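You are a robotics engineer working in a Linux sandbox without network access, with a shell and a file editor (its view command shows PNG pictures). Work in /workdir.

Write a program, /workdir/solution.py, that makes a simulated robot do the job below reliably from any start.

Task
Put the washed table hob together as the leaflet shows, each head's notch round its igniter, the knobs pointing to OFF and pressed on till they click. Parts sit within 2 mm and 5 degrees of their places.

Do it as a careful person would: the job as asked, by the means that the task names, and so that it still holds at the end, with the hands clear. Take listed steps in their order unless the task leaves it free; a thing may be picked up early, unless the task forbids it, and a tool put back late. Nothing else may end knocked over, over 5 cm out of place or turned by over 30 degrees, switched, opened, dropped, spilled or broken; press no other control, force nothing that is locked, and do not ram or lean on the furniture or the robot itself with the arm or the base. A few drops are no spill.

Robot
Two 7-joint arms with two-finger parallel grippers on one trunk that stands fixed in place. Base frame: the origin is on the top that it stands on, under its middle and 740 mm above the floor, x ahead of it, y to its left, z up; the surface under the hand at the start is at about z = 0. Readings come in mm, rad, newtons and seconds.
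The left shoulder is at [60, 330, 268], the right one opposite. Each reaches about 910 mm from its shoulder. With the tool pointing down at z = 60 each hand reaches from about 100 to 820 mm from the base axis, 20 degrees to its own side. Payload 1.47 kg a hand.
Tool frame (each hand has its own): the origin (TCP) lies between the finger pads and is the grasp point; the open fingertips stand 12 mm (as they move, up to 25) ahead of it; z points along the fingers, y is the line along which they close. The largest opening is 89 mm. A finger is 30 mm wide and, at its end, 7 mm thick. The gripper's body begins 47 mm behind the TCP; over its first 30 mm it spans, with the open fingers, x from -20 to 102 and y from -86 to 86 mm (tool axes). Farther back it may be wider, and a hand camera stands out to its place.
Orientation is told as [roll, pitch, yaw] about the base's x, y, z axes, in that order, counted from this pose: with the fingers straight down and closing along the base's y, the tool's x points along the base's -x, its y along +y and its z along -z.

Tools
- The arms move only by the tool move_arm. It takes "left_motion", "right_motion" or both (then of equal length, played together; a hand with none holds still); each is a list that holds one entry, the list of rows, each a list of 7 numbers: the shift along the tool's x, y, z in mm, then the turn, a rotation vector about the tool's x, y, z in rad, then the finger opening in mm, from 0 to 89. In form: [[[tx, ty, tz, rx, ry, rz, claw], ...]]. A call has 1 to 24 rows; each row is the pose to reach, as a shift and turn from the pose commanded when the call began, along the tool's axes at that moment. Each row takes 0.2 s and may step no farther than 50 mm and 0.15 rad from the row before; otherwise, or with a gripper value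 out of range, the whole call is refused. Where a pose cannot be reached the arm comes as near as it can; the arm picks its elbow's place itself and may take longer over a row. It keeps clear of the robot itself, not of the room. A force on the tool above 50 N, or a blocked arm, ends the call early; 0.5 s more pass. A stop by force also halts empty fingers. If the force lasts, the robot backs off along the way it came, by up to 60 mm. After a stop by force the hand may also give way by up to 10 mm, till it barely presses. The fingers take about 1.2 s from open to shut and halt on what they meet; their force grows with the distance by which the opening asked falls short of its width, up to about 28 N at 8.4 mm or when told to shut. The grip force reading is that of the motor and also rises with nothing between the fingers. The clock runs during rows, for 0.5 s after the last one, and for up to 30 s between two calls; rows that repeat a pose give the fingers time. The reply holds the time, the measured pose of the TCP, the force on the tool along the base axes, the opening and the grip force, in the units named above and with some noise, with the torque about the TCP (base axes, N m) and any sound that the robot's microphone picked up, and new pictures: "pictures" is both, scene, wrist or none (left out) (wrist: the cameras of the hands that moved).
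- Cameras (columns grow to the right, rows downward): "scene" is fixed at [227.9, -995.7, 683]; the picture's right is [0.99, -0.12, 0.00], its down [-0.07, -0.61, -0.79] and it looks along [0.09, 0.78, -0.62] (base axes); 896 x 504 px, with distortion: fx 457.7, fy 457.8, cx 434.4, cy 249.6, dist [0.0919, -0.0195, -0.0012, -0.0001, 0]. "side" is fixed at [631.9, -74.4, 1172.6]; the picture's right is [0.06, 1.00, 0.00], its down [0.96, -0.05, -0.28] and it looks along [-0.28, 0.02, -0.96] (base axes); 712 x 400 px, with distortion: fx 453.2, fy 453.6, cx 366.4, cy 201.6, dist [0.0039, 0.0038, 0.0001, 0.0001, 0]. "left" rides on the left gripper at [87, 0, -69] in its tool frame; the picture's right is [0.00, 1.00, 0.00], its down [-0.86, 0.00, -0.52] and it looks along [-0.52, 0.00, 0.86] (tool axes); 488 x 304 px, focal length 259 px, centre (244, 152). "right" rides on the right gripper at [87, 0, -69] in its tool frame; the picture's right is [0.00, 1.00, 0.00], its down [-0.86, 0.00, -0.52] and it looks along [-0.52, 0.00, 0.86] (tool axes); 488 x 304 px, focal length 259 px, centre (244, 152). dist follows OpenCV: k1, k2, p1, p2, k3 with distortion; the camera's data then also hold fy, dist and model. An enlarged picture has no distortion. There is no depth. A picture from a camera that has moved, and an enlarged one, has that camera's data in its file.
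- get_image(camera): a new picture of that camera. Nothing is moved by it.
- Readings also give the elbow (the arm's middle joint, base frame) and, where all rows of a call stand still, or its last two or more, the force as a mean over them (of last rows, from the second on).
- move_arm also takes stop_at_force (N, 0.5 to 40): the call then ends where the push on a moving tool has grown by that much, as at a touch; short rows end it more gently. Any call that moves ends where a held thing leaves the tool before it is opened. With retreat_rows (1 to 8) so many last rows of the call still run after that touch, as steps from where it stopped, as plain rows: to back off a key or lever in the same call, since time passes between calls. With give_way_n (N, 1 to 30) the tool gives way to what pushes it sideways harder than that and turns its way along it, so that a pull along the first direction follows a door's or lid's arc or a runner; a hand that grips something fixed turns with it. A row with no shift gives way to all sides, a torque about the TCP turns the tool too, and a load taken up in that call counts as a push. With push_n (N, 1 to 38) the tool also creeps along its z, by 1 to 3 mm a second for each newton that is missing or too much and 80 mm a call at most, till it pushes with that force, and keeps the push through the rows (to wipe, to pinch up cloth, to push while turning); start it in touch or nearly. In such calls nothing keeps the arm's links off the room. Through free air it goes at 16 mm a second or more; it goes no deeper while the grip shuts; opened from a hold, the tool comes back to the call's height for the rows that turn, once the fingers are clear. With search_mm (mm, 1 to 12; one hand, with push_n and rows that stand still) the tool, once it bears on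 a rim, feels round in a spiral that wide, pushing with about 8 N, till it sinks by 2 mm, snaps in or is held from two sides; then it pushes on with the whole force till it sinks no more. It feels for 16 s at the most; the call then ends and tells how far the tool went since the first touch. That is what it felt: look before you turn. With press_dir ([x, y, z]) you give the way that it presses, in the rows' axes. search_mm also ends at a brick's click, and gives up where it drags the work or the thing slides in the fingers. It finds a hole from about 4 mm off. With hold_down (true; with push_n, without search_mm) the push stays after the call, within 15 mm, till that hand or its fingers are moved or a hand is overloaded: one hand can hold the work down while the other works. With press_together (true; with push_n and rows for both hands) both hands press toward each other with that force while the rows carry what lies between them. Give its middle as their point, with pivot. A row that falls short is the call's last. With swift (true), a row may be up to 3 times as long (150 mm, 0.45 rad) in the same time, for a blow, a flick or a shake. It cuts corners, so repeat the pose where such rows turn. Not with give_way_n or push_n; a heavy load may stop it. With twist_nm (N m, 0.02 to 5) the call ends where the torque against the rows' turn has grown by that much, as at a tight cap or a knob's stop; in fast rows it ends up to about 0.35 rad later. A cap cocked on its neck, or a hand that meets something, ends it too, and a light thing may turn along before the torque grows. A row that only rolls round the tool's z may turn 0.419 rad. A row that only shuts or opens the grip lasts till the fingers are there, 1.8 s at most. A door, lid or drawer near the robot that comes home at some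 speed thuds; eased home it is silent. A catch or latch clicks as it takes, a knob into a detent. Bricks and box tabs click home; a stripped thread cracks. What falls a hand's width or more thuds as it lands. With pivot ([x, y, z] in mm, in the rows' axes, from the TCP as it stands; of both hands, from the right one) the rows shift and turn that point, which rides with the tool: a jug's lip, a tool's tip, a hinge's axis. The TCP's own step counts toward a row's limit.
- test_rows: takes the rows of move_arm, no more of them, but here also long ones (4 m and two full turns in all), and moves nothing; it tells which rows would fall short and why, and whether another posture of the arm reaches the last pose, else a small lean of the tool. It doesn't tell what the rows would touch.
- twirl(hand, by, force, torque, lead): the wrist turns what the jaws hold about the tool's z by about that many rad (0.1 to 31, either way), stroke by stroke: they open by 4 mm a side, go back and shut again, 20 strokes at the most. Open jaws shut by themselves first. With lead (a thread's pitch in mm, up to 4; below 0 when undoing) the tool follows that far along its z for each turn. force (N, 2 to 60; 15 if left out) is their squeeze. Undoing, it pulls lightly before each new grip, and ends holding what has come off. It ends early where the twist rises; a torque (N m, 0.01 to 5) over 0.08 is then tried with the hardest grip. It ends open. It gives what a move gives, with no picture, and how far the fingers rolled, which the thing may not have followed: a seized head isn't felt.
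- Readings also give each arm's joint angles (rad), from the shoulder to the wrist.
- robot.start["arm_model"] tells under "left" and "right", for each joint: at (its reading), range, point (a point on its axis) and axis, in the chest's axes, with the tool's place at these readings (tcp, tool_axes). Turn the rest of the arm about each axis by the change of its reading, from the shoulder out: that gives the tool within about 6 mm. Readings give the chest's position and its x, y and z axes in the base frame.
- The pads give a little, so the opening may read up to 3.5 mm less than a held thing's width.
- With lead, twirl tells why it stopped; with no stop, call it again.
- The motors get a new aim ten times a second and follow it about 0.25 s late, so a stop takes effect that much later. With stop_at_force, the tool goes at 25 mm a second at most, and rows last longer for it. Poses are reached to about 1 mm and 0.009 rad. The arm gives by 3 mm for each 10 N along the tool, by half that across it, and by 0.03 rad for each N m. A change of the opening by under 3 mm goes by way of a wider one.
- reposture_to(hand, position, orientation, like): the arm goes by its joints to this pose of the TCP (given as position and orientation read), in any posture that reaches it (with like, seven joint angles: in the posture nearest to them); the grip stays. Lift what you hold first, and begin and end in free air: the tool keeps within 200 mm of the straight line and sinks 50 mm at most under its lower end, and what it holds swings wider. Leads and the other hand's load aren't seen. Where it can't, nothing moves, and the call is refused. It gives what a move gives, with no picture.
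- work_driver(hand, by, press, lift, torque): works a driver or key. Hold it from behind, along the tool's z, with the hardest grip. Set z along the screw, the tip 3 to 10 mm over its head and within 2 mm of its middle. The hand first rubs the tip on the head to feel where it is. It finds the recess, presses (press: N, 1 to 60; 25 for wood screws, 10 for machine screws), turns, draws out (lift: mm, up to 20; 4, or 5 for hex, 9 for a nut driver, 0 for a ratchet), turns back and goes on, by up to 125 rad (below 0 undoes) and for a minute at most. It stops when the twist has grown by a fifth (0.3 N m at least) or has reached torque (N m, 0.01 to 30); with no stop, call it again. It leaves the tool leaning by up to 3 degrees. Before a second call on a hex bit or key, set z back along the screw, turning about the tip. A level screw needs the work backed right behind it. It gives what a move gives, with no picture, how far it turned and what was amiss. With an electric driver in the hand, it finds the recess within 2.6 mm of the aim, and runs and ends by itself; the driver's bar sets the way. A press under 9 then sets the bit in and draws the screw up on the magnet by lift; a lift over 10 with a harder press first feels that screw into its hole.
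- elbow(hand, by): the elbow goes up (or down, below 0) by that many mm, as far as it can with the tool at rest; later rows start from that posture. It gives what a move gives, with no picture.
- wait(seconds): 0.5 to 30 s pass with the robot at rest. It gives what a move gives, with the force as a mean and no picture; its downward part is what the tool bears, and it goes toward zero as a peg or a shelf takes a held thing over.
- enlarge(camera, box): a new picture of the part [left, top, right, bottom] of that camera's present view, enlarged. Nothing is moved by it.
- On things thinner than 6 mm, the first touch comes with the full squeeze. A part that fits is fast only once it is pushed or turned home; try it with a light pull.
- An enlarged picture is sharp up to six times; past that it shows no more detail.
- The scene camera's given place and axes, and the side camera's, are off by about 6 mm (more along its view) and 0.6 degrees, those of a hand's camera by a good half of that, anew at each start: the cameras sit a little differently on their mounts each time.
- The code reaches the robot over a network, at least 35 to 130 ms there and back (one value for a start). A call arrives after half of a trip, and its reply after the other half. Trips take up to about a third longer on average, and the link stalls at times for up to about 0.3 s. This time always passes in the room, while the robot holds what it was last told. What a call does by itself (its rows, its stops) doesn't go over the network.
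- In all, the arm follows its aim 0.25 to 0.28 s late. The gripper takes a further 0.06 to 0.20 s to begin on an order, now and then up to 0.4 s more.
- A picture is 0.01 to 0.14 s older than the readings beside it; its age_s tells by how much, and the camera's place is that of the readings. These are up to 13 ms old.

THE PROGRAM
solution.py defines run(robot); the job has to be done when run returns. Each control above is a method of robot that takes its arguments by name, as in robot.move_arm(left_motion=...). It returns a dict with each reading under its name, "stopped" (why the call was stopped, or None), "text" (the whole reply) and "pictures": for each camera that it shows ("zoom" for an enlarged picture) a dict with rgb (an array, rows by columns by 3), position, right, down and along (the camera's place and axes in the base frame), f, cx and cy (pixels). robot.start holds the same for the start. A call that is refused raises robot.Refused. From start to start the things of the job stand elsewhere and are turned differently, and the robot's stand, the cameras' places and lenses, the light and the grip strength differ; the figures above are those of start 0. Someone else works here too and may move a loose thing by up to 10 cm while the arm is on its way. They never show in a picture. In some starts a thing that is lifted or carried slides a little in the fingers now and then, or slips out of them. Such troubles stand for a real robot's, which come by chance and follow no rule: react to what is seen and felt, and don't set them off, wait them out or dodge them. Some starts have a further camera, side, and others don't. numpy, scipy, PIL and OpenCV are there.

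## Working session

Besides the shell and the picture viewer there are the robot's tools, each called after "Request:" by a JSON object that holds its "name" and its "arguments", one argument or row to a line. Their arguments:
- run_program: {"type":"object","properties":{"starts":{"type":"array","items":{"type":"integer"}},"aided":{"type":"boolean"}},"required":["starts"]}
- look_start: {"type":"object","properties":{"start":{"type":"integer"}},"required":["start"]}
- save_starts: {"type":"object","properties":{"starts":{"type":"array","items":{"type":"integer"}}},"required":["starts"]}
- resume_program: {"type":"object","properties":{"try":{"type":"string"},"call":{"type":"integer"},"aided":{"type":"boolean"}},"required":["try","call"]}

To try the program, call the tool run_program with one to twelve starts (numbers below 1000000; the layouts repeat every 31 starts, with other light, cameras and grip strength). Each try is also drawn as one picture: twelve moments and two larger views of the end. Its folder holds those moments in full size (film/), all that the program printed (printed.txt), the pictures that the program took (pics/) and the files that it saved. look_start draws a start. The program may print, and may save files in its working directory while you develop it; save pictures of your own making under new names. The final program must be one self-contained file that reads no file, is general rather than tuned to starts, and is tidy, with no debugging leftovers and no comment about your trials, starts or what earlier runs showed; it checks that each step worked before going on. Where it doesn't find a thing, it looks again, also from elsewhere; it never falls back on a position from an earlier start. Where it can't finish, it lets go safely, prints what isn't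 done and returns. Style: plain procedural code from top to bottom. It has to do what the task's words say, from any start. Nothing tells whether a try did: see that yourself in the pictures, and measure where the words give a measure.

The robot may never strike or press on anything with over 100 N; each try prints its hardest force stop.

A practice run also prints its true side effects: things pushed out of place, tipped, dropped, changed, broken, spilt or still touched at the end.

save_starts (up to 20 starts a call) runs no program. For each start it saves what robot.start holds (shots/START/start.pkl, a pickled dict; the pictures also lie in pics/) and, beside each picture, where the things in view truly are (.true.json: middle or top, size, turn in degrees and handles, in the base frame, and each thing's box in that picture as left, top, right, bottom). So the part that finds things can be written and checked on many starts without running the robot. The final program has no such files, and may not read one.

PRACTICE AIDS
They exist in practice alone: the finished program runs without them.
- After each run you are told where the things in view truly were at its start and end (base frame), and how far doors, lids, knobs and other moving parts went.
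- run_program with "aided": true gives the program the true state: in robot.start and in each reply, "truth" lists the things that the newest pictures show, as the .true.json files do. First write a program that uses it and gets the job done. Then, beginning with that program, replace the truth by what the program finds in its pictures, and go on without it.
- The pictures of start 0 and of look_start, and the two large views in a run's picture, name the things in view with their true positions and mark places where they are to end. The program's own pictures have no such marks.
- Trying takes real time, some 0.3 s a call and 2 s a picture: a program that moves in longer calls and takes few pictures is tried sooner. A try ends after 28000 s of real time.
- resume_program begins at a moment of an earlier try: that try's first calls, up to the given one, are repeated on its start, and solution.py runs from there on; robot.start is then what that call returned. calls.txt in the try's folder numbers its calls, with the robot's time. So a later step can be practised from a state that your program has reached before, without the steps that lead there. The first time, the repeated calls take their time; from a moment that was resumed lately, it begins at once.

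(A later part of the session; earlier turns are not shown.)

```bash
cd /workdir; cat src/f_room.py src/g_survey.py
```

```text
# ---------------------------------------------------------------- the room
# What stands in the way is kept as a map of heights.

CELL = 2.5
MAP_CORNER = np.array([-400.0, -1100.0])
TALL = 2000.0


def disc(x, y, radius):
    return hoop(radius, 0, (x, y), 24)[:, :2]


def slab(where, x_from, x_to, half_y):
    corners = [(x_from, -half_y, 0), (x_to, -half_y, 0), (x_to, half_y, 0), (x_from, half_y, 0)]
    return placed(where, np.array(corners))[:, :2]


def solids(form, where):
    """Heights and outlines of the tubes and blocks of an upright shape."""
    for x, y, inner, outer, _, top in form.tubes:
        x, y, z = placed(where, np.array([(x, y, top)]))[0]
        yield z, [disc(x, y, radius) for radius in (outer, inner) if radius > 0]
    for inside, low, high in form.blocks:
        yield where[2, 3] + high[2], [slab(where @ inside, low[0], high[0], high[1])]


def obstacles(world, without, fine):
    """Heights and outlines of all known things but the parts in without; parts count as solid unless fine."""
    things = [(60, disc(0, 0, 53)), (100, slab(pose(), -115, 73, 29)), (TALL, slab(pose(), -300, 18, 19))]
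    for arm in world.arms:
        things += [(15, disc(*arm.shoulder[:2], 64)), (TALL, disc(*arm.shoulder[:2], 52)),
                   (70, slab(pose(arm.shoulder), -100, 0, 35))]
    standing = [part for part in world.parts if part.where is not None]
    if world.leaflet is None:
        things.append((270, slab(pose(), 480, 1000, 1100)))
    else:
        things += [(1.37 * (x + 108), slab(world.leaflet, x, 96, 210)) for x in range(-96, 96, 12)]
        wall = max([slab(world.leaflet, -96, 96, 210)[:, 0].max()] + [part.where[0, 3] + 62 for part in standing])
        things.append((TALL, slab(pose(), wall, 1000, 1100)))
    if world.hob is not None:
        things += [(PLATE_Z, slab(world.hob, -175, 175, 115)), (39, slab(world.hob @ pose((0, 115, 0)), 112, 128, 24))]
    things = [(height, [corners]) for height, corners in things]
    if world.hob is not None:
        things += solids(hob_shape(), world.hob)
    for part in standing:
        if any(part is other for other in without):
            continue
        if fine and tilt(part.where) < 5 * DEG:
            things += solids(part.form, part.where)
        else:
            points = placed(part.where, outline(part.form))
            things.append((points[:, 2].max(), [cv2.convexHull(points[:, :2].astype(np.float32))[:, 0]]))
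    return things


def outline(form):
    """Points on the cylinder that encloses a part."""
    return np.vstack([hoop(form.radius, z, count=16)[:, :3] for z in (0, form.height)] + [np.zeros(3)])


def height_maps(world, margins, without=(), fine=False):
    """Maps on which everything is wider by each of the margins."""
    heights = np.zeros((int(2200 / CELL), int(1400 / CELL)), np.float32)
    for height, outlines in sorted(obstacles(world, without, fine), key=lambda thing: thing[0]):
        cv2.fillPoly(heights, [np.rint((corners - MAP_CORNER) / CELL).astype(np.int32) for corners in outlines], float(height))
    sizes = [2 * int(round(margin / CELL)) + 1 for margin in margins]
    return [cv2.dilate(heights, cv2.getStructuringElement(cv2.MORPH_ELLIPSE, (size, size))) for size in sizes]


def intrusion(heights, tools, points):
    """For each tool pose, how far it would have to rise for the points to clear the map."""
    points = placed(tools, points)
    return (pick_pixels(heights, (points[..., :2] - MAP_CORNER) / CELL) - points[..., 2]).max(-1)


def hand_points(opening):
    """Points on the fingers, the gripper's body, its camera and the wrist, in the tool frame."""
    finger = finger_points(opening)
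    wrist = [hoop(52, z, count=12)[:, :3] for z in (-120, -180, -240, -300)]
    return np.vstack([finger, finger * (1, -1, 1), lattice(span(38, 19), span(52, 26), [-40]),
                      lattice([58, 80, 105], span(30, 30), [-43]), lattice([-60], span(30, 30), [-66]), *wrist])


def roll_of(arm, tools):
    """The tool's heading counted from the line out of the shoulder; the wrist cannot pass through 0."""
    out = tools[..., :3, 3] - 250 * tools[..., :3, 2] - arm.shoulder
    return (heading(tools) - np.arctan2(out[..., 1], out[..., 0])) % TURN


def wrist_roll(arm):
    return np.pi + arm.side * arm.joints[6]


def strain(arm, tools):
    """A cost for each tool pose: 0 where the arm is at ease, infinite where it cannot get."""
    axis = tools[..., :3, 2]
    flange = tools[..., :3, 3] - 250 * axis - arm.shoulder
    out = flange * (1, 1, 0)
    spread = np.linalg.norm(out, axis=-1)
    out -= (out * axis).sum(-1, keepdims=True) * axis
    stretch = np.linalg.norm(flange - 76 * out / np.linalg.norm(out, axis=-1, keepdims=True), axis=-1)
    roll = abs(roll_of(arm, tools) - np.pi)
    cost = 0.1 * roll ** 2 + np.maximum(0, stretch - 600) / 40 + np.maximum(0, 150 - stretch) / 40
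    cost += np.maximum(0, 300 - np.hypot(flange[..., 0], flange[..., 1] + 2 * arm.shoulder[1])) / 60
    return np.where((stretch > 113) & (stretch < 642) & (spread > 120) & (roll < 163 * DEG), cost, np.inf)


def swing(arm, start, goal, roll):
    """Poses from start to goal on an arc round the shoulder, the wrist turning on from roll."""
    ends = []
    for tool in (start, goal):
        x, y = tool[:2, 3] - arm.shoulder[:2]
        bearing, yaw = np.arctan2(y, x), heading(tool)
        yaw += TURN * round(((roll_of(arm, tool) if ends else roll) + bearing - yaw) / TURN)
        lean = Rotation.from_matrix(pose(yaw=-yaw)[:3, :3] @ tool[:3, :3] @ DOWN).as_rotvec()
        ends.append(np.r_[np.hypot(x, y), bearing, tool[2, 3], yaw, lean])
    change = ends[1] - ends[0]
    length = np.linalg.norm([change[0], change[1] * max(ends[0][0], ends[1][0]), change[2]])
    poses = []
    for share in np.linspace(0, 1, int(np.ceil(max(length / 30, np.linalg.norm(change[3:]) / 0.135, 1))) + 1):
        radius, bearing, z, yaw, *lean = ends[0] + change * share
        position = (*(arm.shoulder[:2] + radius * np.array([np.cos(bearing), np.sin(bearing)])), z)
        poses.append(pose(position, yaw) @ frame((0, 0, 0), Rotation.from_rotvec(lean).as_matrix() @ DOWN))
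    return np.array(poses)


def cheapest_track(places, costs):
    """One place out of each row of places, from the middle of the first row to the middle of the last."""
    lanes = np.arange(places.shape[1])
    total, choices = np.where(lanes == len(lanes) // 2, 0.0, np.inf), []
    for k in range(1, len(places)):
        length = np.linalg.norm(places[k][:, None] - places[k - 1][None], axis=2) + 1
        sums = total + np.where(length < 56, length ** 1.2 * (costs[k][:, None] + costs[k - 1][None]), np.inf)
        choices.append(sums.argmin(1))
        total = sums.min(1)
    track = [len(lanes) // 2]
    for choice in reversed(choices):
        track.insert(0, choice[track[0]])
    return np.arange(len(places)), np.array(track)


def routes(world, arm, start, goal, opening, roll, load=None, held=None):
    """Ways from start to goal that keep the hand off everything, the best first.

    A load goes low and round other things, so that it falls only a little if it slips."""
    arc, points = swing(arm, start, goal, roll), hand_points(opening)
    along = np.gradient(arc[:, :2, 3] @ (1, 1j)) + 1e-6
    shifts = np.outer(1j * along / abs(along), span(170, 10))
    tools = np.repeat(arc[:, None], shifts.shape[1], axis=1)
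    tools[..., :2, 3] += np.stack([shifts.real, shifts.imag], -1)
    if load is not None:
        points = np.vstack([points, placed(held, outline(load.form))])
    needs = [tools[..., 2, 3] + intrusion(np.maximum(heights + 20, 70) if load is None else heights + 13, tools, points)
             for heights in height_maps(world, (22, 12, 0), [load])]
    if load is None:
        needs = np.maximum(needs, tools[..., 2, 3])
    costs = needs + np.array([0, 30, 400])[:, None, None]
    tools[..., 2, 3] = np.choose(costs.argmin(0), needs)
    costs = 1 + (costs.min(0) - (costs.min() if load else arc[:, None, 2, 3])) / (15 if load else 60)
    if load is not None:
        x, y = tools[..., 0, 3], tools[..., 1, 3]
        costs += 20 * ((x < 60) | (y < world.table[0]) | (y > world.table[1]))
    ease, ways = np.minimum(strain(arm, tools), 100), []
    for care, stiffness in ((1, 0), (8, 0.01), (1, 1)):
        poses = tools[cheapest_track(tools[..., :2, 3], costs + care * ease + stiffness * abs(shifts))]
        z = np.r_[start[2, 3], poses[:, 2, 3], goal[2, 3]]
        distance = abs(np.arange(len(z))[:, None] - np.arange(len(z)))
        poses[:, 2, 3] = (z[None] - 45 * np.maximum(distance - 1, 0)).max(1)[1:-1]
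        if z.max() < 700 and not any(np.allclose(poses, other) for other in ways):
            ways.append(poses)
            way = [start]
            for where in (*poses, goal):
                if not np.allclose(where, way[-1], atol=1e-3):
                    way += straight(way[-1], where, 49)
            yield way[1:] + [goal]


def follow_route(world, arm, goal):
    held = arm.load.held if arm.load else None
    for way in routes(world, arm, arm.aim, goal, max(arm.width, arm.opening), wrist_roll(arm), arm.load, held):
        if in_reach(arm, way):
            return move(arm, way)
    return False


def reposture(arm, goal):
    """Rises clear of everything and goes to goal by the joints, into an untwisted posture; True if it did."""
    go(arm, raised(arm.aim, max(0, 340 - arm.aim[2, 3])))
    x, y = goal[:2, 3] - arm.shoulder[:2]
    joints = [-arm.side * np.arctan2(y, x), -0.4, 0, 2.2, 0, 1.3, arm.side * (roll_of(arm, goal) - np.pi)]
    if arm.tool[2, 3] < 200:
        return False
    try:
        take_readings(arm, arm.robot.reposture_to(
            hand=arm.name, position=goal[:3, 3].tolist(), like=[float(angle) for angle in joints],
            orientation=Rotation.from_matrix(goal[:3, :3] @ DOWN).as_euler("xyz").tolist()))
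    except arm.robot.Refused:
        return False
    arm.aim = arm.tool
    return apart(arm.tool, goal) < 15


def park(world, arm):
    """Takes the hand up and out to its own side and untwists the arm; True if it is there."""
    if not arm.parked:
        goal = tool_pose(arm.shoulder + (0, 310 * arm.side, 92), -90 * DEG * arm.side)
        arrived = follow_route(world, arm, goal)
        arm.parked = (arrived and abs(arm.joints[2]) < 0.9) or reposture(arm, goal) or arrived
    return arm.parked


def make_room(world, arm):
    return all(park(world, other) for other in world.arms if other is not arm)


def travel(world, arm, goal, opening=None):
    """Brings the tool to goal, with the other arm out of the way; True if it got there."""
    if opening is not None:
        arm.opening = float(min(opening, 89.0))
    return make_room(world, arm) and follow_route(world, arm, goal)


def look_at(world, arm, point, distance, leans=(0, 15, -15, 31), roll=np.pi):
    """Brings the camera to that distance from a point and faces it; True if it got there."""
    yaws, leans = lattice(np.arange(0, 360, 10) * DEG, np.array(leans) * DEG).T
    tools = np.array([tool_pose((0, 0, 0), yaw, lean) for yaw, lean in zip(yaws, leans)])
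    cameras = tools @ arm.mount
    tools[:, :3, 3] = point - distance * cameras[:, :3, 2] - cameras[:, :3, 3]
    cost = 0.3 * strain(arm, tools) + abs(roll_of(arm, tools) - roll) + 0.6 * (np.arange(len(tools)) % (len(tools) // 36))
    cost[intrusion(np.maximum(height_maps(world, [22])[0] + 20, 70), tools, hand_points(89)) > 0] = np.inf
    for _ in range(3):
        best = cost.argmin()
        if np.isfinite(cost[best]) and travel(world, arm, tools[best], 89):
            return True
        cost[abs(wrapped(yaws - yaws[best])) < 35 * DEG] = np.inf
    return False
# ------------------------------------------------------------------ survey

# Where an arm looks down from: distance and bearing from its shoulder, camera height.
FIRST_LOOKS = ((410, -50, 540), (410, 5, 540), (400, 60, 520))
MORE_LOOKS = ((260, -85, 480), (270, -20, 480), (260, 100, 480), (520, -25, 480), (520, 30, 480), (260, 40, 480))

# From where a camera looks at the hob to be calibrated: wrist roll and distance.
STATIONS = ((70, 250), (110, 140), (150, 140), (210, 250), (250, 140), (290, 140),
            (250, 250), (180, 140), (120, 140), (90, 250))


def look_down(world, arm, looks):
    """Pictures of the table from those of the places that the arm can reach."""
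    for distance, bearing, height in looks:
        point = arm.shoulder * (1, 1, 0) + distance * pose(yaw=bearing * DEG * arm.side)[:3, 0]
        if look_at(world, arm, point, height, (31, 20)):
            yield shoot(arm)


def calibrate(world):
    """Measures the hob and the true mounts of both hand cameras together; True if the pictures agree."""
    form, close = hob_shape(), []
    for arm in world.arms:
        wide = []
        for size, (roll, distance) in zip(list(SEATS) * 5, STATIONS):
            seat, spindle = (placed(world.hob, np.array([(*spots[size], 70.0)]))[0] for spots in (SEATS, SPINDLES))
            far = distance > 200
            if len(wide) < 6 and look_at(world, arm, (seat + spindle) / 2 if far else seat, distance, roll=roll * DEG):
                wide.append(shoot(arm))
                close += [shoot_close(arm, seat, 42)] + ([shoot_close(arm, spindle, 32)] if far else [])
        if len(wide) < 2:
            return False
        adjust(world, form, [arm], wide, (12, 8, 5, 3, 2, 1.5))
        arm.calibrated = True
    return adjust(world, form, world.arms, close, (3, 2, 1.2, 0.7, 0.5)) > 0.45


def adjust(world, form, arms, shots, reaches):
    """Shifts the hob's pose and these arms' camera mounts so that the shots fit best; gives the quality."""
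    first = {arm.name: 3 + 6 * k for k, arm in enumerate(arms)}

    def hob_for(values):
        return world.hob @ pose((values[0], values[1], 0), values[2])

    def pose_for(values, view):
        return view.camera @ between(view.camera @ twist(values[first[view.arm.name]:]), hob_for(values))

    spread = (8, 8, 0.04) + (5, 5, 5, 0.008, 0.008, 0.008) * len(arms)
    values, quality = align(form, [make_view(shot) for shot in shots], pose_for, spread, reaches)
    world.hob = hob_for(values)
    for arm in arms:
        arm.mount = arm.mount @ twist(values[first[arm.name]:])
    return quality


def note_parts(world, shots):
    """Gives every loose part that the shots show its place, on the table or on the hob's plate."""
    loose = [part for part in world.parts if not part.done and part.held is None]
    forms = list({id(part.form): part.form for part in loose}.values())
    seen = []
    for view in map(make_view, shots):
        seen += [one for one in sightings(view, forms, world.leaflet) if not over_hob(world, one.where, -10)]
        if any(part.lifts for part in loose):
            seen += [one for one in sightings(view, [part.form for part in loose if part.lifts], None, PLATE_Z)
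                     if over_hob(world, one.where, 0)
                     and all(apart(one.where, world.hob @ pose((*spot, 0))) > 14 for spot in SEATS.values())]
    seen = [one for one in pooled(seen) if one.weight > 0.55
            and sum(form is one.form and apart(one.where, place) < 15 for form, place in world.empty) < 2
            and not any(part.done and part.form is one.form and apart(one.where, part.where) < 25 for part in world.parts)]
    for form in forms:
        takers = [part for part in loose if part.form is form]
        for one in [one for one in seen if one.form is form][:len(takers)]:
            part = min(takers, key=lambda part: 150 if part.where is None else apart(part.where, one.where))
            takers = [other for other in takers if other is not part]
            if part.where is None or (one.weight > 0.65 and 12 < apart(part.where, one.where) < 150):
                part.where = one.where


def stack_at(world, where):
    """The parts that are at that place, from the bottom up."""
    return [part for part in world.parts if part.where is not None and apart(part.where, where) < 15]


def over_hob(world, where, margin):
    x, y = between(world.hob, where)[:2, 3]
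    return abs(x) < 175 + margin and abs(y) < 115 + margin


def survey(world):
    """Finds the hob, the leaflet and the parts, and calibrates the cameras; False if the hob isn't found."""
    shots = []
    for looks in (FIRST_LOOKS, MORE_LOOKS):
        for arm in world.arms:
            new = list(look_down(world, arm, looks))
            if new and looks is FIRST_LOOKS:
                arm.tint = wood_tint([make_view(shot) for shot in new])
            shots += new
        views = [make_view(shot) for shot in shots]
        if world.leaflet is None:
            world.leaflet = find_leaflet(views)
        if world.hob is None:
            world.hob = find_hob(views)
            if world.hob is not None and not calibrate(world):
                world.hob = None
        if world.hob is not None:
            note_parts(world, shots)
            if world.leaflet is not None and all(part.where is not None for part in world.parts):
                break
    return world.hob is not None
```

```bash
cd /workdir; cat src/g_tumbled.py src/h_plan.py
```

```text
# ------------------------------------------------------------ fallen parts

def paint_of(view, kind):
    """Which pixels have the colour of that kind of part."""
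    red, green, blue = cv2.split(view.smooth)
    hue = (blue - red) / (blue + red + 10)
    wood = green[(abs(hue + 0.28) < 0.08) & (green > 0.65 * red) & (view.free > 0)]
    light = green / np.percentile(wood if wood.size > 0.15 * green.size else np.minimum(green, 150), 65)
    mask = {"dish": (hue > -0.1) & (light < 0.8),
            "head": (hue > -0.22) & (light > 0.55),
            "ring": (hue < -0.39) & (green > 0.55 * red),
            "cap": (light < 0.45) | ((hue > -0.2) & (light < 0.9))}.get(kind, (light < 0.5) & (green > 0.6 * red))
    return mask.astype(np.float32)


def unexplained(world, view, kind):
    """The view with the edges of all known things masked out, and the kind's colour where they do not account for it."""
    free, weight = view.free.copy(), np.ones(view.free.shape, np.float32)

    def pixels_of(points):
        return project(view, points).clip(-3000, 3000).astype(np.int32)

    known = [(part.form, part.where) for part in world.parts if part.where is not None]
    for form, where in known:
        if form.kind != "support":
            cv2.fillConvexPoly(weight, cv2.convexHull(pixels_of(placed(where, form.edges[:, :3]))), 0.5)
    for form, where in known + [(hob_shape(), world.hob)]:
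        for pixel in pixels_of(placed(where, edges_in_sight(form, where, view)[:, :3])).tolist():
            cv2.circle(free, pixel, 3, 0, -1)
    if world.leaflet is not None:
        cv2.fillConvexPoly(weight, cv2.convexHull(pixels_of(placed(world.leaflet, leaflet_shape().top[:, :3]))), 0.0)
    return Record(**{**vars(view), "free": free}), cv2.GaussianBlur(paint_of(view, kind) * weight, (0, 0), 1.0)


def tilts(step, most):
    """Turns that spread the z axis evenly over all directions up to most from the vertical."""
    index = np.arange(int(TURN * (1 - np.cos(most)) / step ** 2) + 1)
    angle = np.arccos(1 - (1 - np.cos(most)) * index / index[-1])
    return [twist([0, 0, 0, a * np.cos(2.4 * k), a * np.sin(2.4 * k), 0]) for k, a in zip(index, angle)]


def resting_places(maps, spots, points):
    """The spots, each raised till the points round it rest on one of the height maps."""
    cells = ((spots[:, None] + points)[..., :2] - MAP_CORNER) / CELL
    floor, top = ((pick_pixels(heights, cells) - points[:, 2]).max(1) for heights in maps)
    places = np.vstack([np.c_[spots[:, :2], floor], np.c_[spots[:, :2], top][top > floor + 5]])
    return places[places[:, 2] < 140]


def fallen_sightings(world, form, view):
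    """Poses round the middle of the picture at which it may show the part, lying any way up."""
    large, (bare, paint) = form.radius > 40, unexplained(world, view, form.kind)
    peaks = cv2.dilate(paint, np.ones((3, 3), np.uint8))
    eye, ray = view.camera[:3, 3], view.camera[:3, 2]
    near = eye - ray * eye[2] / ray[2]
    spots = near + lattice(span(260, 4), span(260, 4), [0])
    spots = spots[pick_pixels(view.free, project(view, spots + 20 * UP)) > 0]
    maps = [height_maps(world, [0], without, True)[0] for without in (world.parts, ())]
    found = []
    for turn in tilts(9 * DEG, 75 * DEG) if large else tilts(16 * DEG, np.pi):
        turn = turn @ pose((0, 0, -form.core[1]))
        core, around = placed(turn, hoop(*form.core, count=14)[:, :3]), hoop(form.radius + 9, 0, count=10)[:, :3]
        if large:
            around = placed(turn, np.vstack([around, around * (form.circles[1][0] - 10) / (form.radius + 9)]))
        body = placed(turn, form.edges[:, :3])
        body = np.vstack([placed(turn, hoop(form.radius - 3, form.core[1] - 3, count=12)[:, :3]), body[body[:, 2].argmin()]])
        places = resting_places(maps, spots, body)
        pixels = project(view, places[:, None] + core)
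        seen = pick_pixels(view.free, pixels)
        colour = (pick_pixels(peaks, pixels) * seen).sum(1) / np.maximum(seen.sum(1), 10)
        places, colour = places[colour > 0.45], colour[colour > 0.45]
        if len(places):
            colour -= pick_pixels(paint, project(view, places[:, None] + around)).mean(1)
            poses = shifted(turn, places)
            rims = rims_in_sight(form, pose(near) @ turn, view)
            merit = edge_match([bare], rims[::len(rims) // 30], poses, 4.0) + 0.6 * colour
            merit -= 0.25 * (abs(turn[2, 2]) < 0.55 and form.kind != "knob")
            found += [Record(form=form, where=poses[k], merit=merit[k]) for k in np.argsort(-merit)[:4] if merit[k] > 0.8]
    return pooled(found)


def distinct(found, count, angle):
    """The best poses of a list of (merit, pose) that differ from each other by that angle."""
    kept = []
    for _, where in sorted(found, key=lambda pair: -pair[0]):
        if len(kept) < count and all(np.linalg.norm(untwist(between(other, where))[3:]) > angle for other in kept):
            kept.append(where)
    return kept


def trial_poses(form, guess, spins):
    """For each way that a part near guess may be turned, the stack of poses in which it may then be."""
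    large = form.radius > 40
    places = core_of(form, guess) + lattice(span(12, 3), span(12, 3), span(12, 3))
    for turn in tilts(6 * DEG, 80 * DEG) if large else tilts(13 * DEG, np.pi):
        if not large or tilt(between(guess, turn)) < 25 * DEG:
            for angle in spins:
                spun = turn @ pose((0, 0, -form.core[1]), angle)
                above = places[places[:, 2] + placed(spun, form.edges[:, :3])[:, 2].min() > -3]
                if len(above):
                    yield shifted(spun, above)


def fit_freely(form, views, start):
    where = fit(form, views, start, (3, 3, 3, 0.12, 0.12, 0.1), (3.0, 2.0))[0]
    return fit(form, views, where, (2, 2, 2, 0.06, 0.06, 0.1), (1.5, 1.0, 0.7, 0.5))


def fit_round_part(form, views, guess):
    """Poses and qualities of the ways in which the edges of a round part fit close pictures."""
    found = []
    for poses in trial_poses(form, guess, [0]):
        rims = [rims_in_sight(form, poses[0], view) for view in views]
        merit = sum(edge_match([view], some[::len(some) // 40 or 1], poses, 3.0) for view, some in zip(views, rims))
        found.append((merit.max(), poses[merit.argmax()]))
    return [fit_freely(form, views, turned_to_fit(form, views, start, 2.0)) for start in distinct(found, 8, 15 * DEG)]


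def fit_knob(form, views, guess):
    """The same for a knob, which rests on its base, on the side or an end of its fin, or on its top."""
    middle, fits = middle_of(form, guess), []
    places = lattice(middle[0] + span(14, 2), middle[1] + span(14, 2), [PLATE_Z * (middle[2] > 45)])
    paints = [cv2.dilate(paint_of(view, form.kind), np.ones((7, 7), np.uint8)) for view in views]
    for about_x, about_y in ((0, 0), (125, 0), (0, 92), (0, -92), (180, 0)):
        turn, found = twist([0, 0, 0, about_x * DEG, about_y * DEG, 0]) @ pose((0, 0, -form.height / 2)), []
        turn = raised(turn, -placed(turn, form.edges[:, :3])[:, 2].min())
        for angle in np.arange(0, TURN, 10 * DEG):
            poses, merit = shifted(pose(yaw=angle) @ turn, places), 0
            for view, paint in zip(views, paints):
                edges = edges_in_sight(form, poses[len(poses) // 2], view)[::3]
                merit += edge_match([view], edges, poses, 2.0)
                merit += 1.2 * pick_pixels(paint, project(view, placed(poses, edges[:, :3]))).mean(1)
            found.append((merit.max(), poses[merit.argmax()]))
        fits += [fit_freely(form, views, start) for start in distinct(found, 3, 15 * DEG)]
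    return fits


def fit_support(form, views, guess):
    """The same for a pan support, by its outline: all its points must fall on black."""
    gaps, points, found, fits = [], form.edges[:, :3], [], []
    for view in views:
        scale = pixels_per_mm(view, guess)
        paint = cv2.morphologyEx(paint_of(view, form.kind), cv2.MORPH_CLOSE, np.ones((int(4 * scale),) * 2, np.uint8))
        gaps.append(cv2.distanceTransform((1 - paint).astype(np.uint8), cv2.DIST_L2, 5) / scale)

    def misses(values, start):
        pixels = [project(view, placed(start @ twist(values), points)) for view in views]
        return np.concatenate([map_coordinates(gap, at.T[::-1], order=1, mode="nearest") for gap, at in zip(gaps, pixels)])

    few = points[np.linspace(0, len(points) - 1, 60).astype(int)]
    for poses in trial_poses(form, guess, np.arange(0, form.period, 5 / form.radius)):
        middle, miss = poses[len(poses) // 2], 0
        for view, gap in zip(views, gaps):
            offsets = project(view, placed(middle, few)) - project(view, middle[:3, 3])
            miss += np.minimum(pick_pixels(gap, project(view, poses[:, None, :3, 3]) + offsets), 5).mean(1)
        found.append((-miss.min(), poses[miss.argmin()]))
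    for start in distinct(found, 10, 10 * DEG):
        result = least_squares(misses, np.zeros(6), args=(start,), loss="cauchy", f_scale=1.5, max_nfev=25,
                               x_scale=np.repeat([1, 1 / form.radius], 3))
        fits.append((start @ twist(result.x), np.mean(np.exp(-result.fun / 0.5))))
    return fits


def right_face_up(form, views, where):
    """A ring or cap has the same outline either way up: the ring's slots and the cap's spigot tell which it is."""
    other = where @ twist([0, 0, 2 * form.core[1], np.pi, 0, 0])
    upright, flipped = (where, other) if where[2, 2] > 0 else (other, where)
    if form.kind == "cap":
        spigot = edge_match(views, hoop(form.radius - 12.7, 0), shifted(flipped, lattice(*[span(1, 1)] * 3)), 0.5)
        return flipped if spigot.max() > 0.4 else upright
    lights = [colours(view, upright, hoop(form.radius - 3, form.height, count=240))[0] for view in views]
    slots = [np.mean(abs(light - np.roll(light, 4))) / light.mean() for light in lights]
    return flipped if max(slots) < 0.15 else upright


def lying_pose(form, views, guess):
    """How a part near guess lies, by close pictures from two sides; None if they do not show it."""
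    method, least = {"knob": (fit_knob, 0.42), "support": (fit_support, 0.72)}.get(form.kind, (fit_round_part, 0.58))
    where, quality = max(method(form, views, guess), key=lambda result: result[1], default=(None, 0))
    if quality < least:
        return None
    return right_face_up(form, views, where) if form.kind in ("ring", "cap") else where


def inspect(world, part, guess):
    """Looks closely from two sides at what lies at guess; gives its pose if it is that part, else None."""
    form, middle, views = part.form, middle_of(part.form, guess), []
    part.where = guess
    for arm in nearest_first(world, middle):
        for roll in (130, 230):
            if len(views) < 2 and any(look_at(world, arm, middle, distance, (15, 0, 31), roll * DEG) for distance in (190, 240)):
                views.append(make_view(shoot_close(arm, middle, form.radius + 25)))
    part.where = None
    where = lying_pose(form, views, guess) if views else None
    if where is None or any(other.form is form for other in stack_at(world, where)):
        return None
    if tilt(where) < 4 * DEG and where[2, 3] < 4:
        return pose(where[:3, 3] * (1, 1, 0), heading(where))
    return where


def nearest_first(world, point):
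    return sorted(world.arms, key=lambda arm: np.linalg.norm(point[:2] - arm.shoulder[:2]))


def look_round(world, point):
    """Pictures of one place from several sides."""
    near, far = nearest_first(world, point)
    for arm, roll, leans in ((near, 180, (31, 15, 0)), (near, 90, (15, 31, 0)), (near, 270, (15, 31, 0)), (far, 180, (15, 31, 0))):
        if look_at(world, arm, point * (1, 1, 0), 360, leans, roll * DEG):
            yield shoot(arm)


def look_for(world, part):
    """Looks for a lost part round the place where it was last seen, then all over the table; True if it is found.

    A part that has been lifted may lie any way up, so it gets a close look even if it seems to stand."""
    point = part.last_seen[:3, 3]
    if part.lifts and not part.adrift:
        part.where = inspect(world, part, part.last_seen)
        if part.where is not None:
            return True
    searches = [look_round(world, point)]
    searches += [look_down(world, arm, looks) for looks in (FIRST_LOOKS, MORE_LOOKS) for arm in nearest_first(world, point)]
    for search in searches:
        shots = []
        for shot in search:
            shots.append(shot)
            note_parts(world, [shot])
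            if part.where is not None:
                guess = part.where
                where = inspect(world, part, guess) if part.lifts else None
                part.where = guess if where is None else where
                return True
        seen = [one for shot in shots for one in fallen_sightings(world, part.form, make_view(shot))]
        for one in pooled(seen)[:3]:
            part.where = inspect(world, part, one.where) if one.weight > 0.95 else None
            if part.where is not None:
                return True
    return False


# ---------------------------------------------------------------- planning

HOVER = 80.0
LIFT = 14.0
ABOVE_SEAT = 27.0
TIGHT = 7.0
LEANING = 12 * DEG


def grip(width, tips, turn, lean=0.0, shift=0.0, offset=0.0, cost=0.0):
    """A grasp: the tool's pose in the part's frame, with the fingertips' lowest corner at height tips.

    The fingers are off the part's middle by shift along their width and by offset along their closing line."""
    tool = tool_pose((shift - 12 * np.sin(lean), offset, tips + 13 * abs(np.sin(lean))), 0.0, lean)
    tool = pose(yaw=turn) @ tool @ pose((0, 0, -tip_reach(width)))
    return Record(tool=tool, width=width, opening=width + 18, cost=cost + 3 * abs(lean) + 0.3 * abs(shift))


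def grips_for(form, exact):
    """The ways to hold a part; exact ones leave its marks in the camera's sight."""
    turns = np.arange(0, 360, 15) * DEG
    leans = np.array([0, -10, 10, -19, 19, -27]) * DEG
    if form.kind == "dish":
        return [grip(4.5, 4.5, turn, offset=side * (form.radius - 1.8)) for turn in turns for side in (-1, 1)]
    if form.kind == "support":
        return [grip(38.2, 45.5, turn) for turn in turns[::6]]
    if form.kind == "knob":
        shifts = (0,) if exact else (0, -7, 7)
        return ([grip(11.8, 15.5, turn, 0.0, shift) for turn in turns[::12] for shift in shifts] +
                [grip(35.0, 2.5, turn, lean, shift, cost=1.5) for turn in turns for lean in leans for shift in shifts])
    if form.kind == "head":
        return [grip(2 * form.radius + 1, 9.8, turn, lean, cost=0.5 * abs(turn - np.pi) * exact)
                for turn in turns for lean in leans if not exact or abs(turn - np.pi) < 50 * DEG]
    return [grip(2 * form.radius, 2.5 if form.kind == "ring" else 6.8, turn, lean) for turn in turns for lean in leans]


def goal_of(world, part, size):
    """Where the part belongs on the hob's side of that size."""
    z, yaw = STEPS[part.form.kind]
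    return world.hob @ pose((*(SPINDLES if part.form.kind == "knob" else SEATS)[size], z), yaw)


def open_goals(world, part):
    if part.form.size:
        return [goal_of(world, part, part.form.size)]
    goals = [goal_of(world, part, size) for size in SPINDLES]
    return [goal for goal in goals if not any(other.done and apart(other.where, goal) < 20 for other in world.parts)]


def way_out(where, tool):
    """The direction in which the tool leaves a part: up if the part stands upright, else back along the fingers."""
    return UP if tilt(where) < LEANING else -tool[:3, 2]


def hover_over(where, hold):
    return pose(HOVER * way_out(where, where @ hold.tool)) @ where @ hold.tool


def access(arm, maps, tools, before, opening):
    """The cost of bringing the tool to each pose from the pose before it."""
    points = hand_points(opening)
    cost = strain(arm, tools) + 0.3 * strain(arm, before)
    return cost + sum(np.where(intrusion(heights, tools, points) > 0, price, 0)
                      for heights, price in zip(maps, (np.inf, 6, 0.7, 0.7)))


def maps_round(world, part, where):
    return height_maps(world, (0, 5, 15, 27), [part] + stack_at(world, where), True)


def pick_cost(arm, maps, part, start, hold):
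    """The cost of taking the part at start by that grip; what has failed before costs more."""
    tool = start @ hold.tool
    cost = hold.cost + 0.3 * arm.parked + float(access(arm, maps, tool, hover_over(start, hold), hold.opening))
    cost += 0.1 * abs(wrapped(heading(tool) - heading(arm.aim)))
    return cost + sum(2.0 for other, failed in part.failures
                      if other is arm and abs(wrapped(heading(tool) - heading(failed))) < 25 * DEG)


def plans_for(world, part, start, goal, purpose):
    """All ways to take the part from start to goal, or to a pose that looks the same; the best first."""
    at_start, at_goal = maps_round(world, part, start), maps_round(world, part, goal)
    goals = np.array([goal @ pose(yaw=angle) for angle in np.arange(0, TURN - 0.01, part.form.period or 15 * DEG)])
    plans = []
    for arm in world.arms:
        for hold in grips_for(part.form, purpose == "seat"):
            cost = pick_cost(arm, at_start, part, start, hold)
            if np.isfinite(cost):
                tools = goals @ hold.tool
                costs = access(arm, at_goal, tools, raised(tools, ABOVE_SEAT), hold.opening - 5)
                costs += 0.1 * abs(roll_of(arm, tools) - roll_of(arm, start @ hold.tool))
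                costs += 3.0 * part.stuck.count((arm.name, purpose))
                if np.isfinite(costs.min()):
                    plans.append(Record(arm=arm, grip=hold, goal=goals[costs.argmin()], purpose=purpose,
                                        cost=cost + costs.min()))
    return sorted(plans, key=lambda plan: plan.cost)


def direct_plans(world, part, start):
    plans = [plan for goal in open_goals(world, part)
             for plan in plans_for(world, part, start, goal, "seat")]
    return sorted(plans, key=lambda plan: plan.cost)


def free_spots(world, part, near):
    """Bare places among the things on the table where the part can be put down, the nearest first."""
    spots = lattice(np.arange(130, 600, 35), span(700, 35))
    crowded = pick_pixels(height_maps(world, [part.form.radius + 45], [part])[0], (spots - MAP_CORNER) / CELL) > 0
    spots = spots[~crowded & (spots[:, 1] > world.table[0]) & (spots[:, 1] < world.table[1])]
    return [pose((x, y, 0)) for x, y in sorted(spots, key=lambda spot: np.linalg.norm(spot - near[:2, 3]))]


def relay_plans(world, part):
    """Ways to a place on the table from which the part can go to the hob in one move."""
    goals = open_goals(world, part)
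    placers = [arm for arm in world.arms
               if any(np.linalg.norm(goal[:2, 3] - arm.shoulder[:2]) < 680 for goal in goals)]
    spots = [spot for spot in free_spots(world, part, part.where)
             if any(250 < np.linalg.norm(spot[:2, 3] - arm.shoulder[:2]) < 620 for arm in placers)]
    for spot in spots[:40:3]:
        for angle in np.arange(0, part.form.period or 1.0, 60 * DEG):
            onward = direct_plans(world, part, spot @ pose(yaw=angle))
            for plan in plans_for(world, part, part.where, spot @ pose(yaw=angle), "relay")[:3] if onward else ():
                plan.cost = max(plan.cost, onward[0].cost)
                yield plan


def righting_grips(form, where):
    """Grips across the level diameter of a small part that lies on its side or back, each with the lean to let go at.

    Where no lean of the tool would tip the part onto its base, it is only moved to where there is more room."""
    x, y, z = core_of(form, where)
    tips = max(z - 8, placed(where, form.edges[:, :3])[:, 2].min() + 2, 2)
    for turn in np.arctan2(where[1, 2], where[0, 2]) + np.arange(0, 360, 15) * DEG:
        for lean, shift in lattice(np.array([-33, -28, -15, 0, 15, 27]) * DEG, [0, -7, 7] if form.kind == "knob" else [0]):
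            hold = grip(2 * form.radius, tips, turn, lean, shift)
            hold.tool = between(where, pose((x, y, 0)) @ hold.tool)
            if abs(hold.tool[2, 1]) < 0.14:
                leans = np.arange(0, 85, 4) * DEG
                left = [tilt(tool_pose((0, 0, 0), 0, angle) @ np.linalg.inv(hold.tool)) for angle in leans]
                tipping = min(left) < (45 if form.kind == "knob" else 73) * DEG
                hold.cost = 0.3 * abs(shift) + (2 * min(left) if tipping else 12 + abs(lean))
                yield hold, leans[np.argmin(left)] if tipping else lean


def righting_plans(world, part):
    """Ways to let a tumbled part go over a bare place, turned so far that it tips onto its base.

    The fingers then point across the arm, which keeps the wrist high."""
    at_start, (wide,) = maps_round(world, part, part.where), height_maps(world, [45], [part])
    spots = np.array(free_spots(world, part, part.where)[:80]).reshape(-1, 4, 4)[:, :3, 3]
    plans = []
    for hold, lean in righting_grips(part.form, part.where):
        tool = tool_pose((0, 0, 0), 0, lean)
        points = np.vstack([hand_points(89), placed(np.linalg.inv(hold.tool), part.form.edges[::4, :3])])
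        tool = raised(tool, 4 - placed(tool, points)[:, 2].min())
        for arm in world.arms:
            cost = pick_cost(arm, at_start, part, part.where, hold)
            if np.isfinite(cost) and len(spots):
                bearings = np.arctan2(spots[:, 1] - arm.shoulder[1], spots[:, 0] - arm.shoulder[0])
                tools = np.array([pose(spot, bearing + roll) @ tool
                                  for spot, bearing in zip(spots, bearings) for roll in (90 * DEG, 270 * DEG)])
                costs = strain(arm, tools) + 0.002 * np.linalg.norm(tools[:, :3, 3] - part.where[:3, 3], axis=1)
                costs[intrusion(wide, tools, points) > 0] = np.inf
                plans += [Record(arm=arm, grip=hold, goal=tools[k] @ np.linalg.inv(hold.tool), purpose="tip",
                                 cost=cost + costs[k]) for k in np.argsort(costs)[:9:4] if np.isfinite(costs[k])]
    return sorted(plans, key=lambda plan: plan.cost)


def reachable(world, part, plan):
    """Asks the robot whether the arm can follow the plan from where it is now."""
    arm, grasp, release = plan.arm, part.where @ plan.grip.tool, plan.goal @ plan.grip.tool
    if not make_room(world, arm):
        return False
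    hover, above = hover_over(part.where, plan.grip), raised(release, ABOVE_SEAT)
    first = next(routes(world, arm, arm.aim, hover, plan.grip.opening, wrist_roll(arm)), None)
    second = next(routes(world, arm, raised(grasp, LIFT), above, plan.grip.width, roll_of(arm, hover),
                         part, np.linalg.inv(plan.grip.tool)), None)
    return bool(first and second) and in_reach(arm, [*thinned(first, 11), grasp, *thinned(second, 11), release])


def plan_groups(world, part):
    """Roomy plans come before tight ones, and those straight to the hob before those by way of the table."""
    if tilt(part.where) < 75 * DEG:
        direct = direct_plans(world, part, part.where)
        yield (plan for plan in direct if plan.cost < TIGHT)
        yield (plan for plan in relay_plans(world, part) if plan.cost < TIGHT)
        yield (plan for plan in direct if plan.cost >= TIGHT)
        yield (plan for plan in relay_plans(world, part) if plan.cost >= TIGHT)
    if tilt(part.where) > LEANING and part.form.radius < 40:
        yield righting_plans(world, part)


def choose_plan(world, part):
    """The best plan that an arm can follow, or None."""
    for plans in plan_groups(world, part):
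        refused = []
        for plan in plans:
            if len(refused) == 5:
                break
            if not any(plan.arm is other.arm and apart(plan.goal, other.goal) < 20
                       and abs(heading(between(plan.grip.tool, other.grip.tool))) < 20 * DEG for other in refused):
                if reachable(world, part, plan):
                    return plan
                if not refused and not plan.arm.parked and park(world, plan.arm) and reachable(world, part, plan):
                    return plan
                refused.append(plan)
    return None
```

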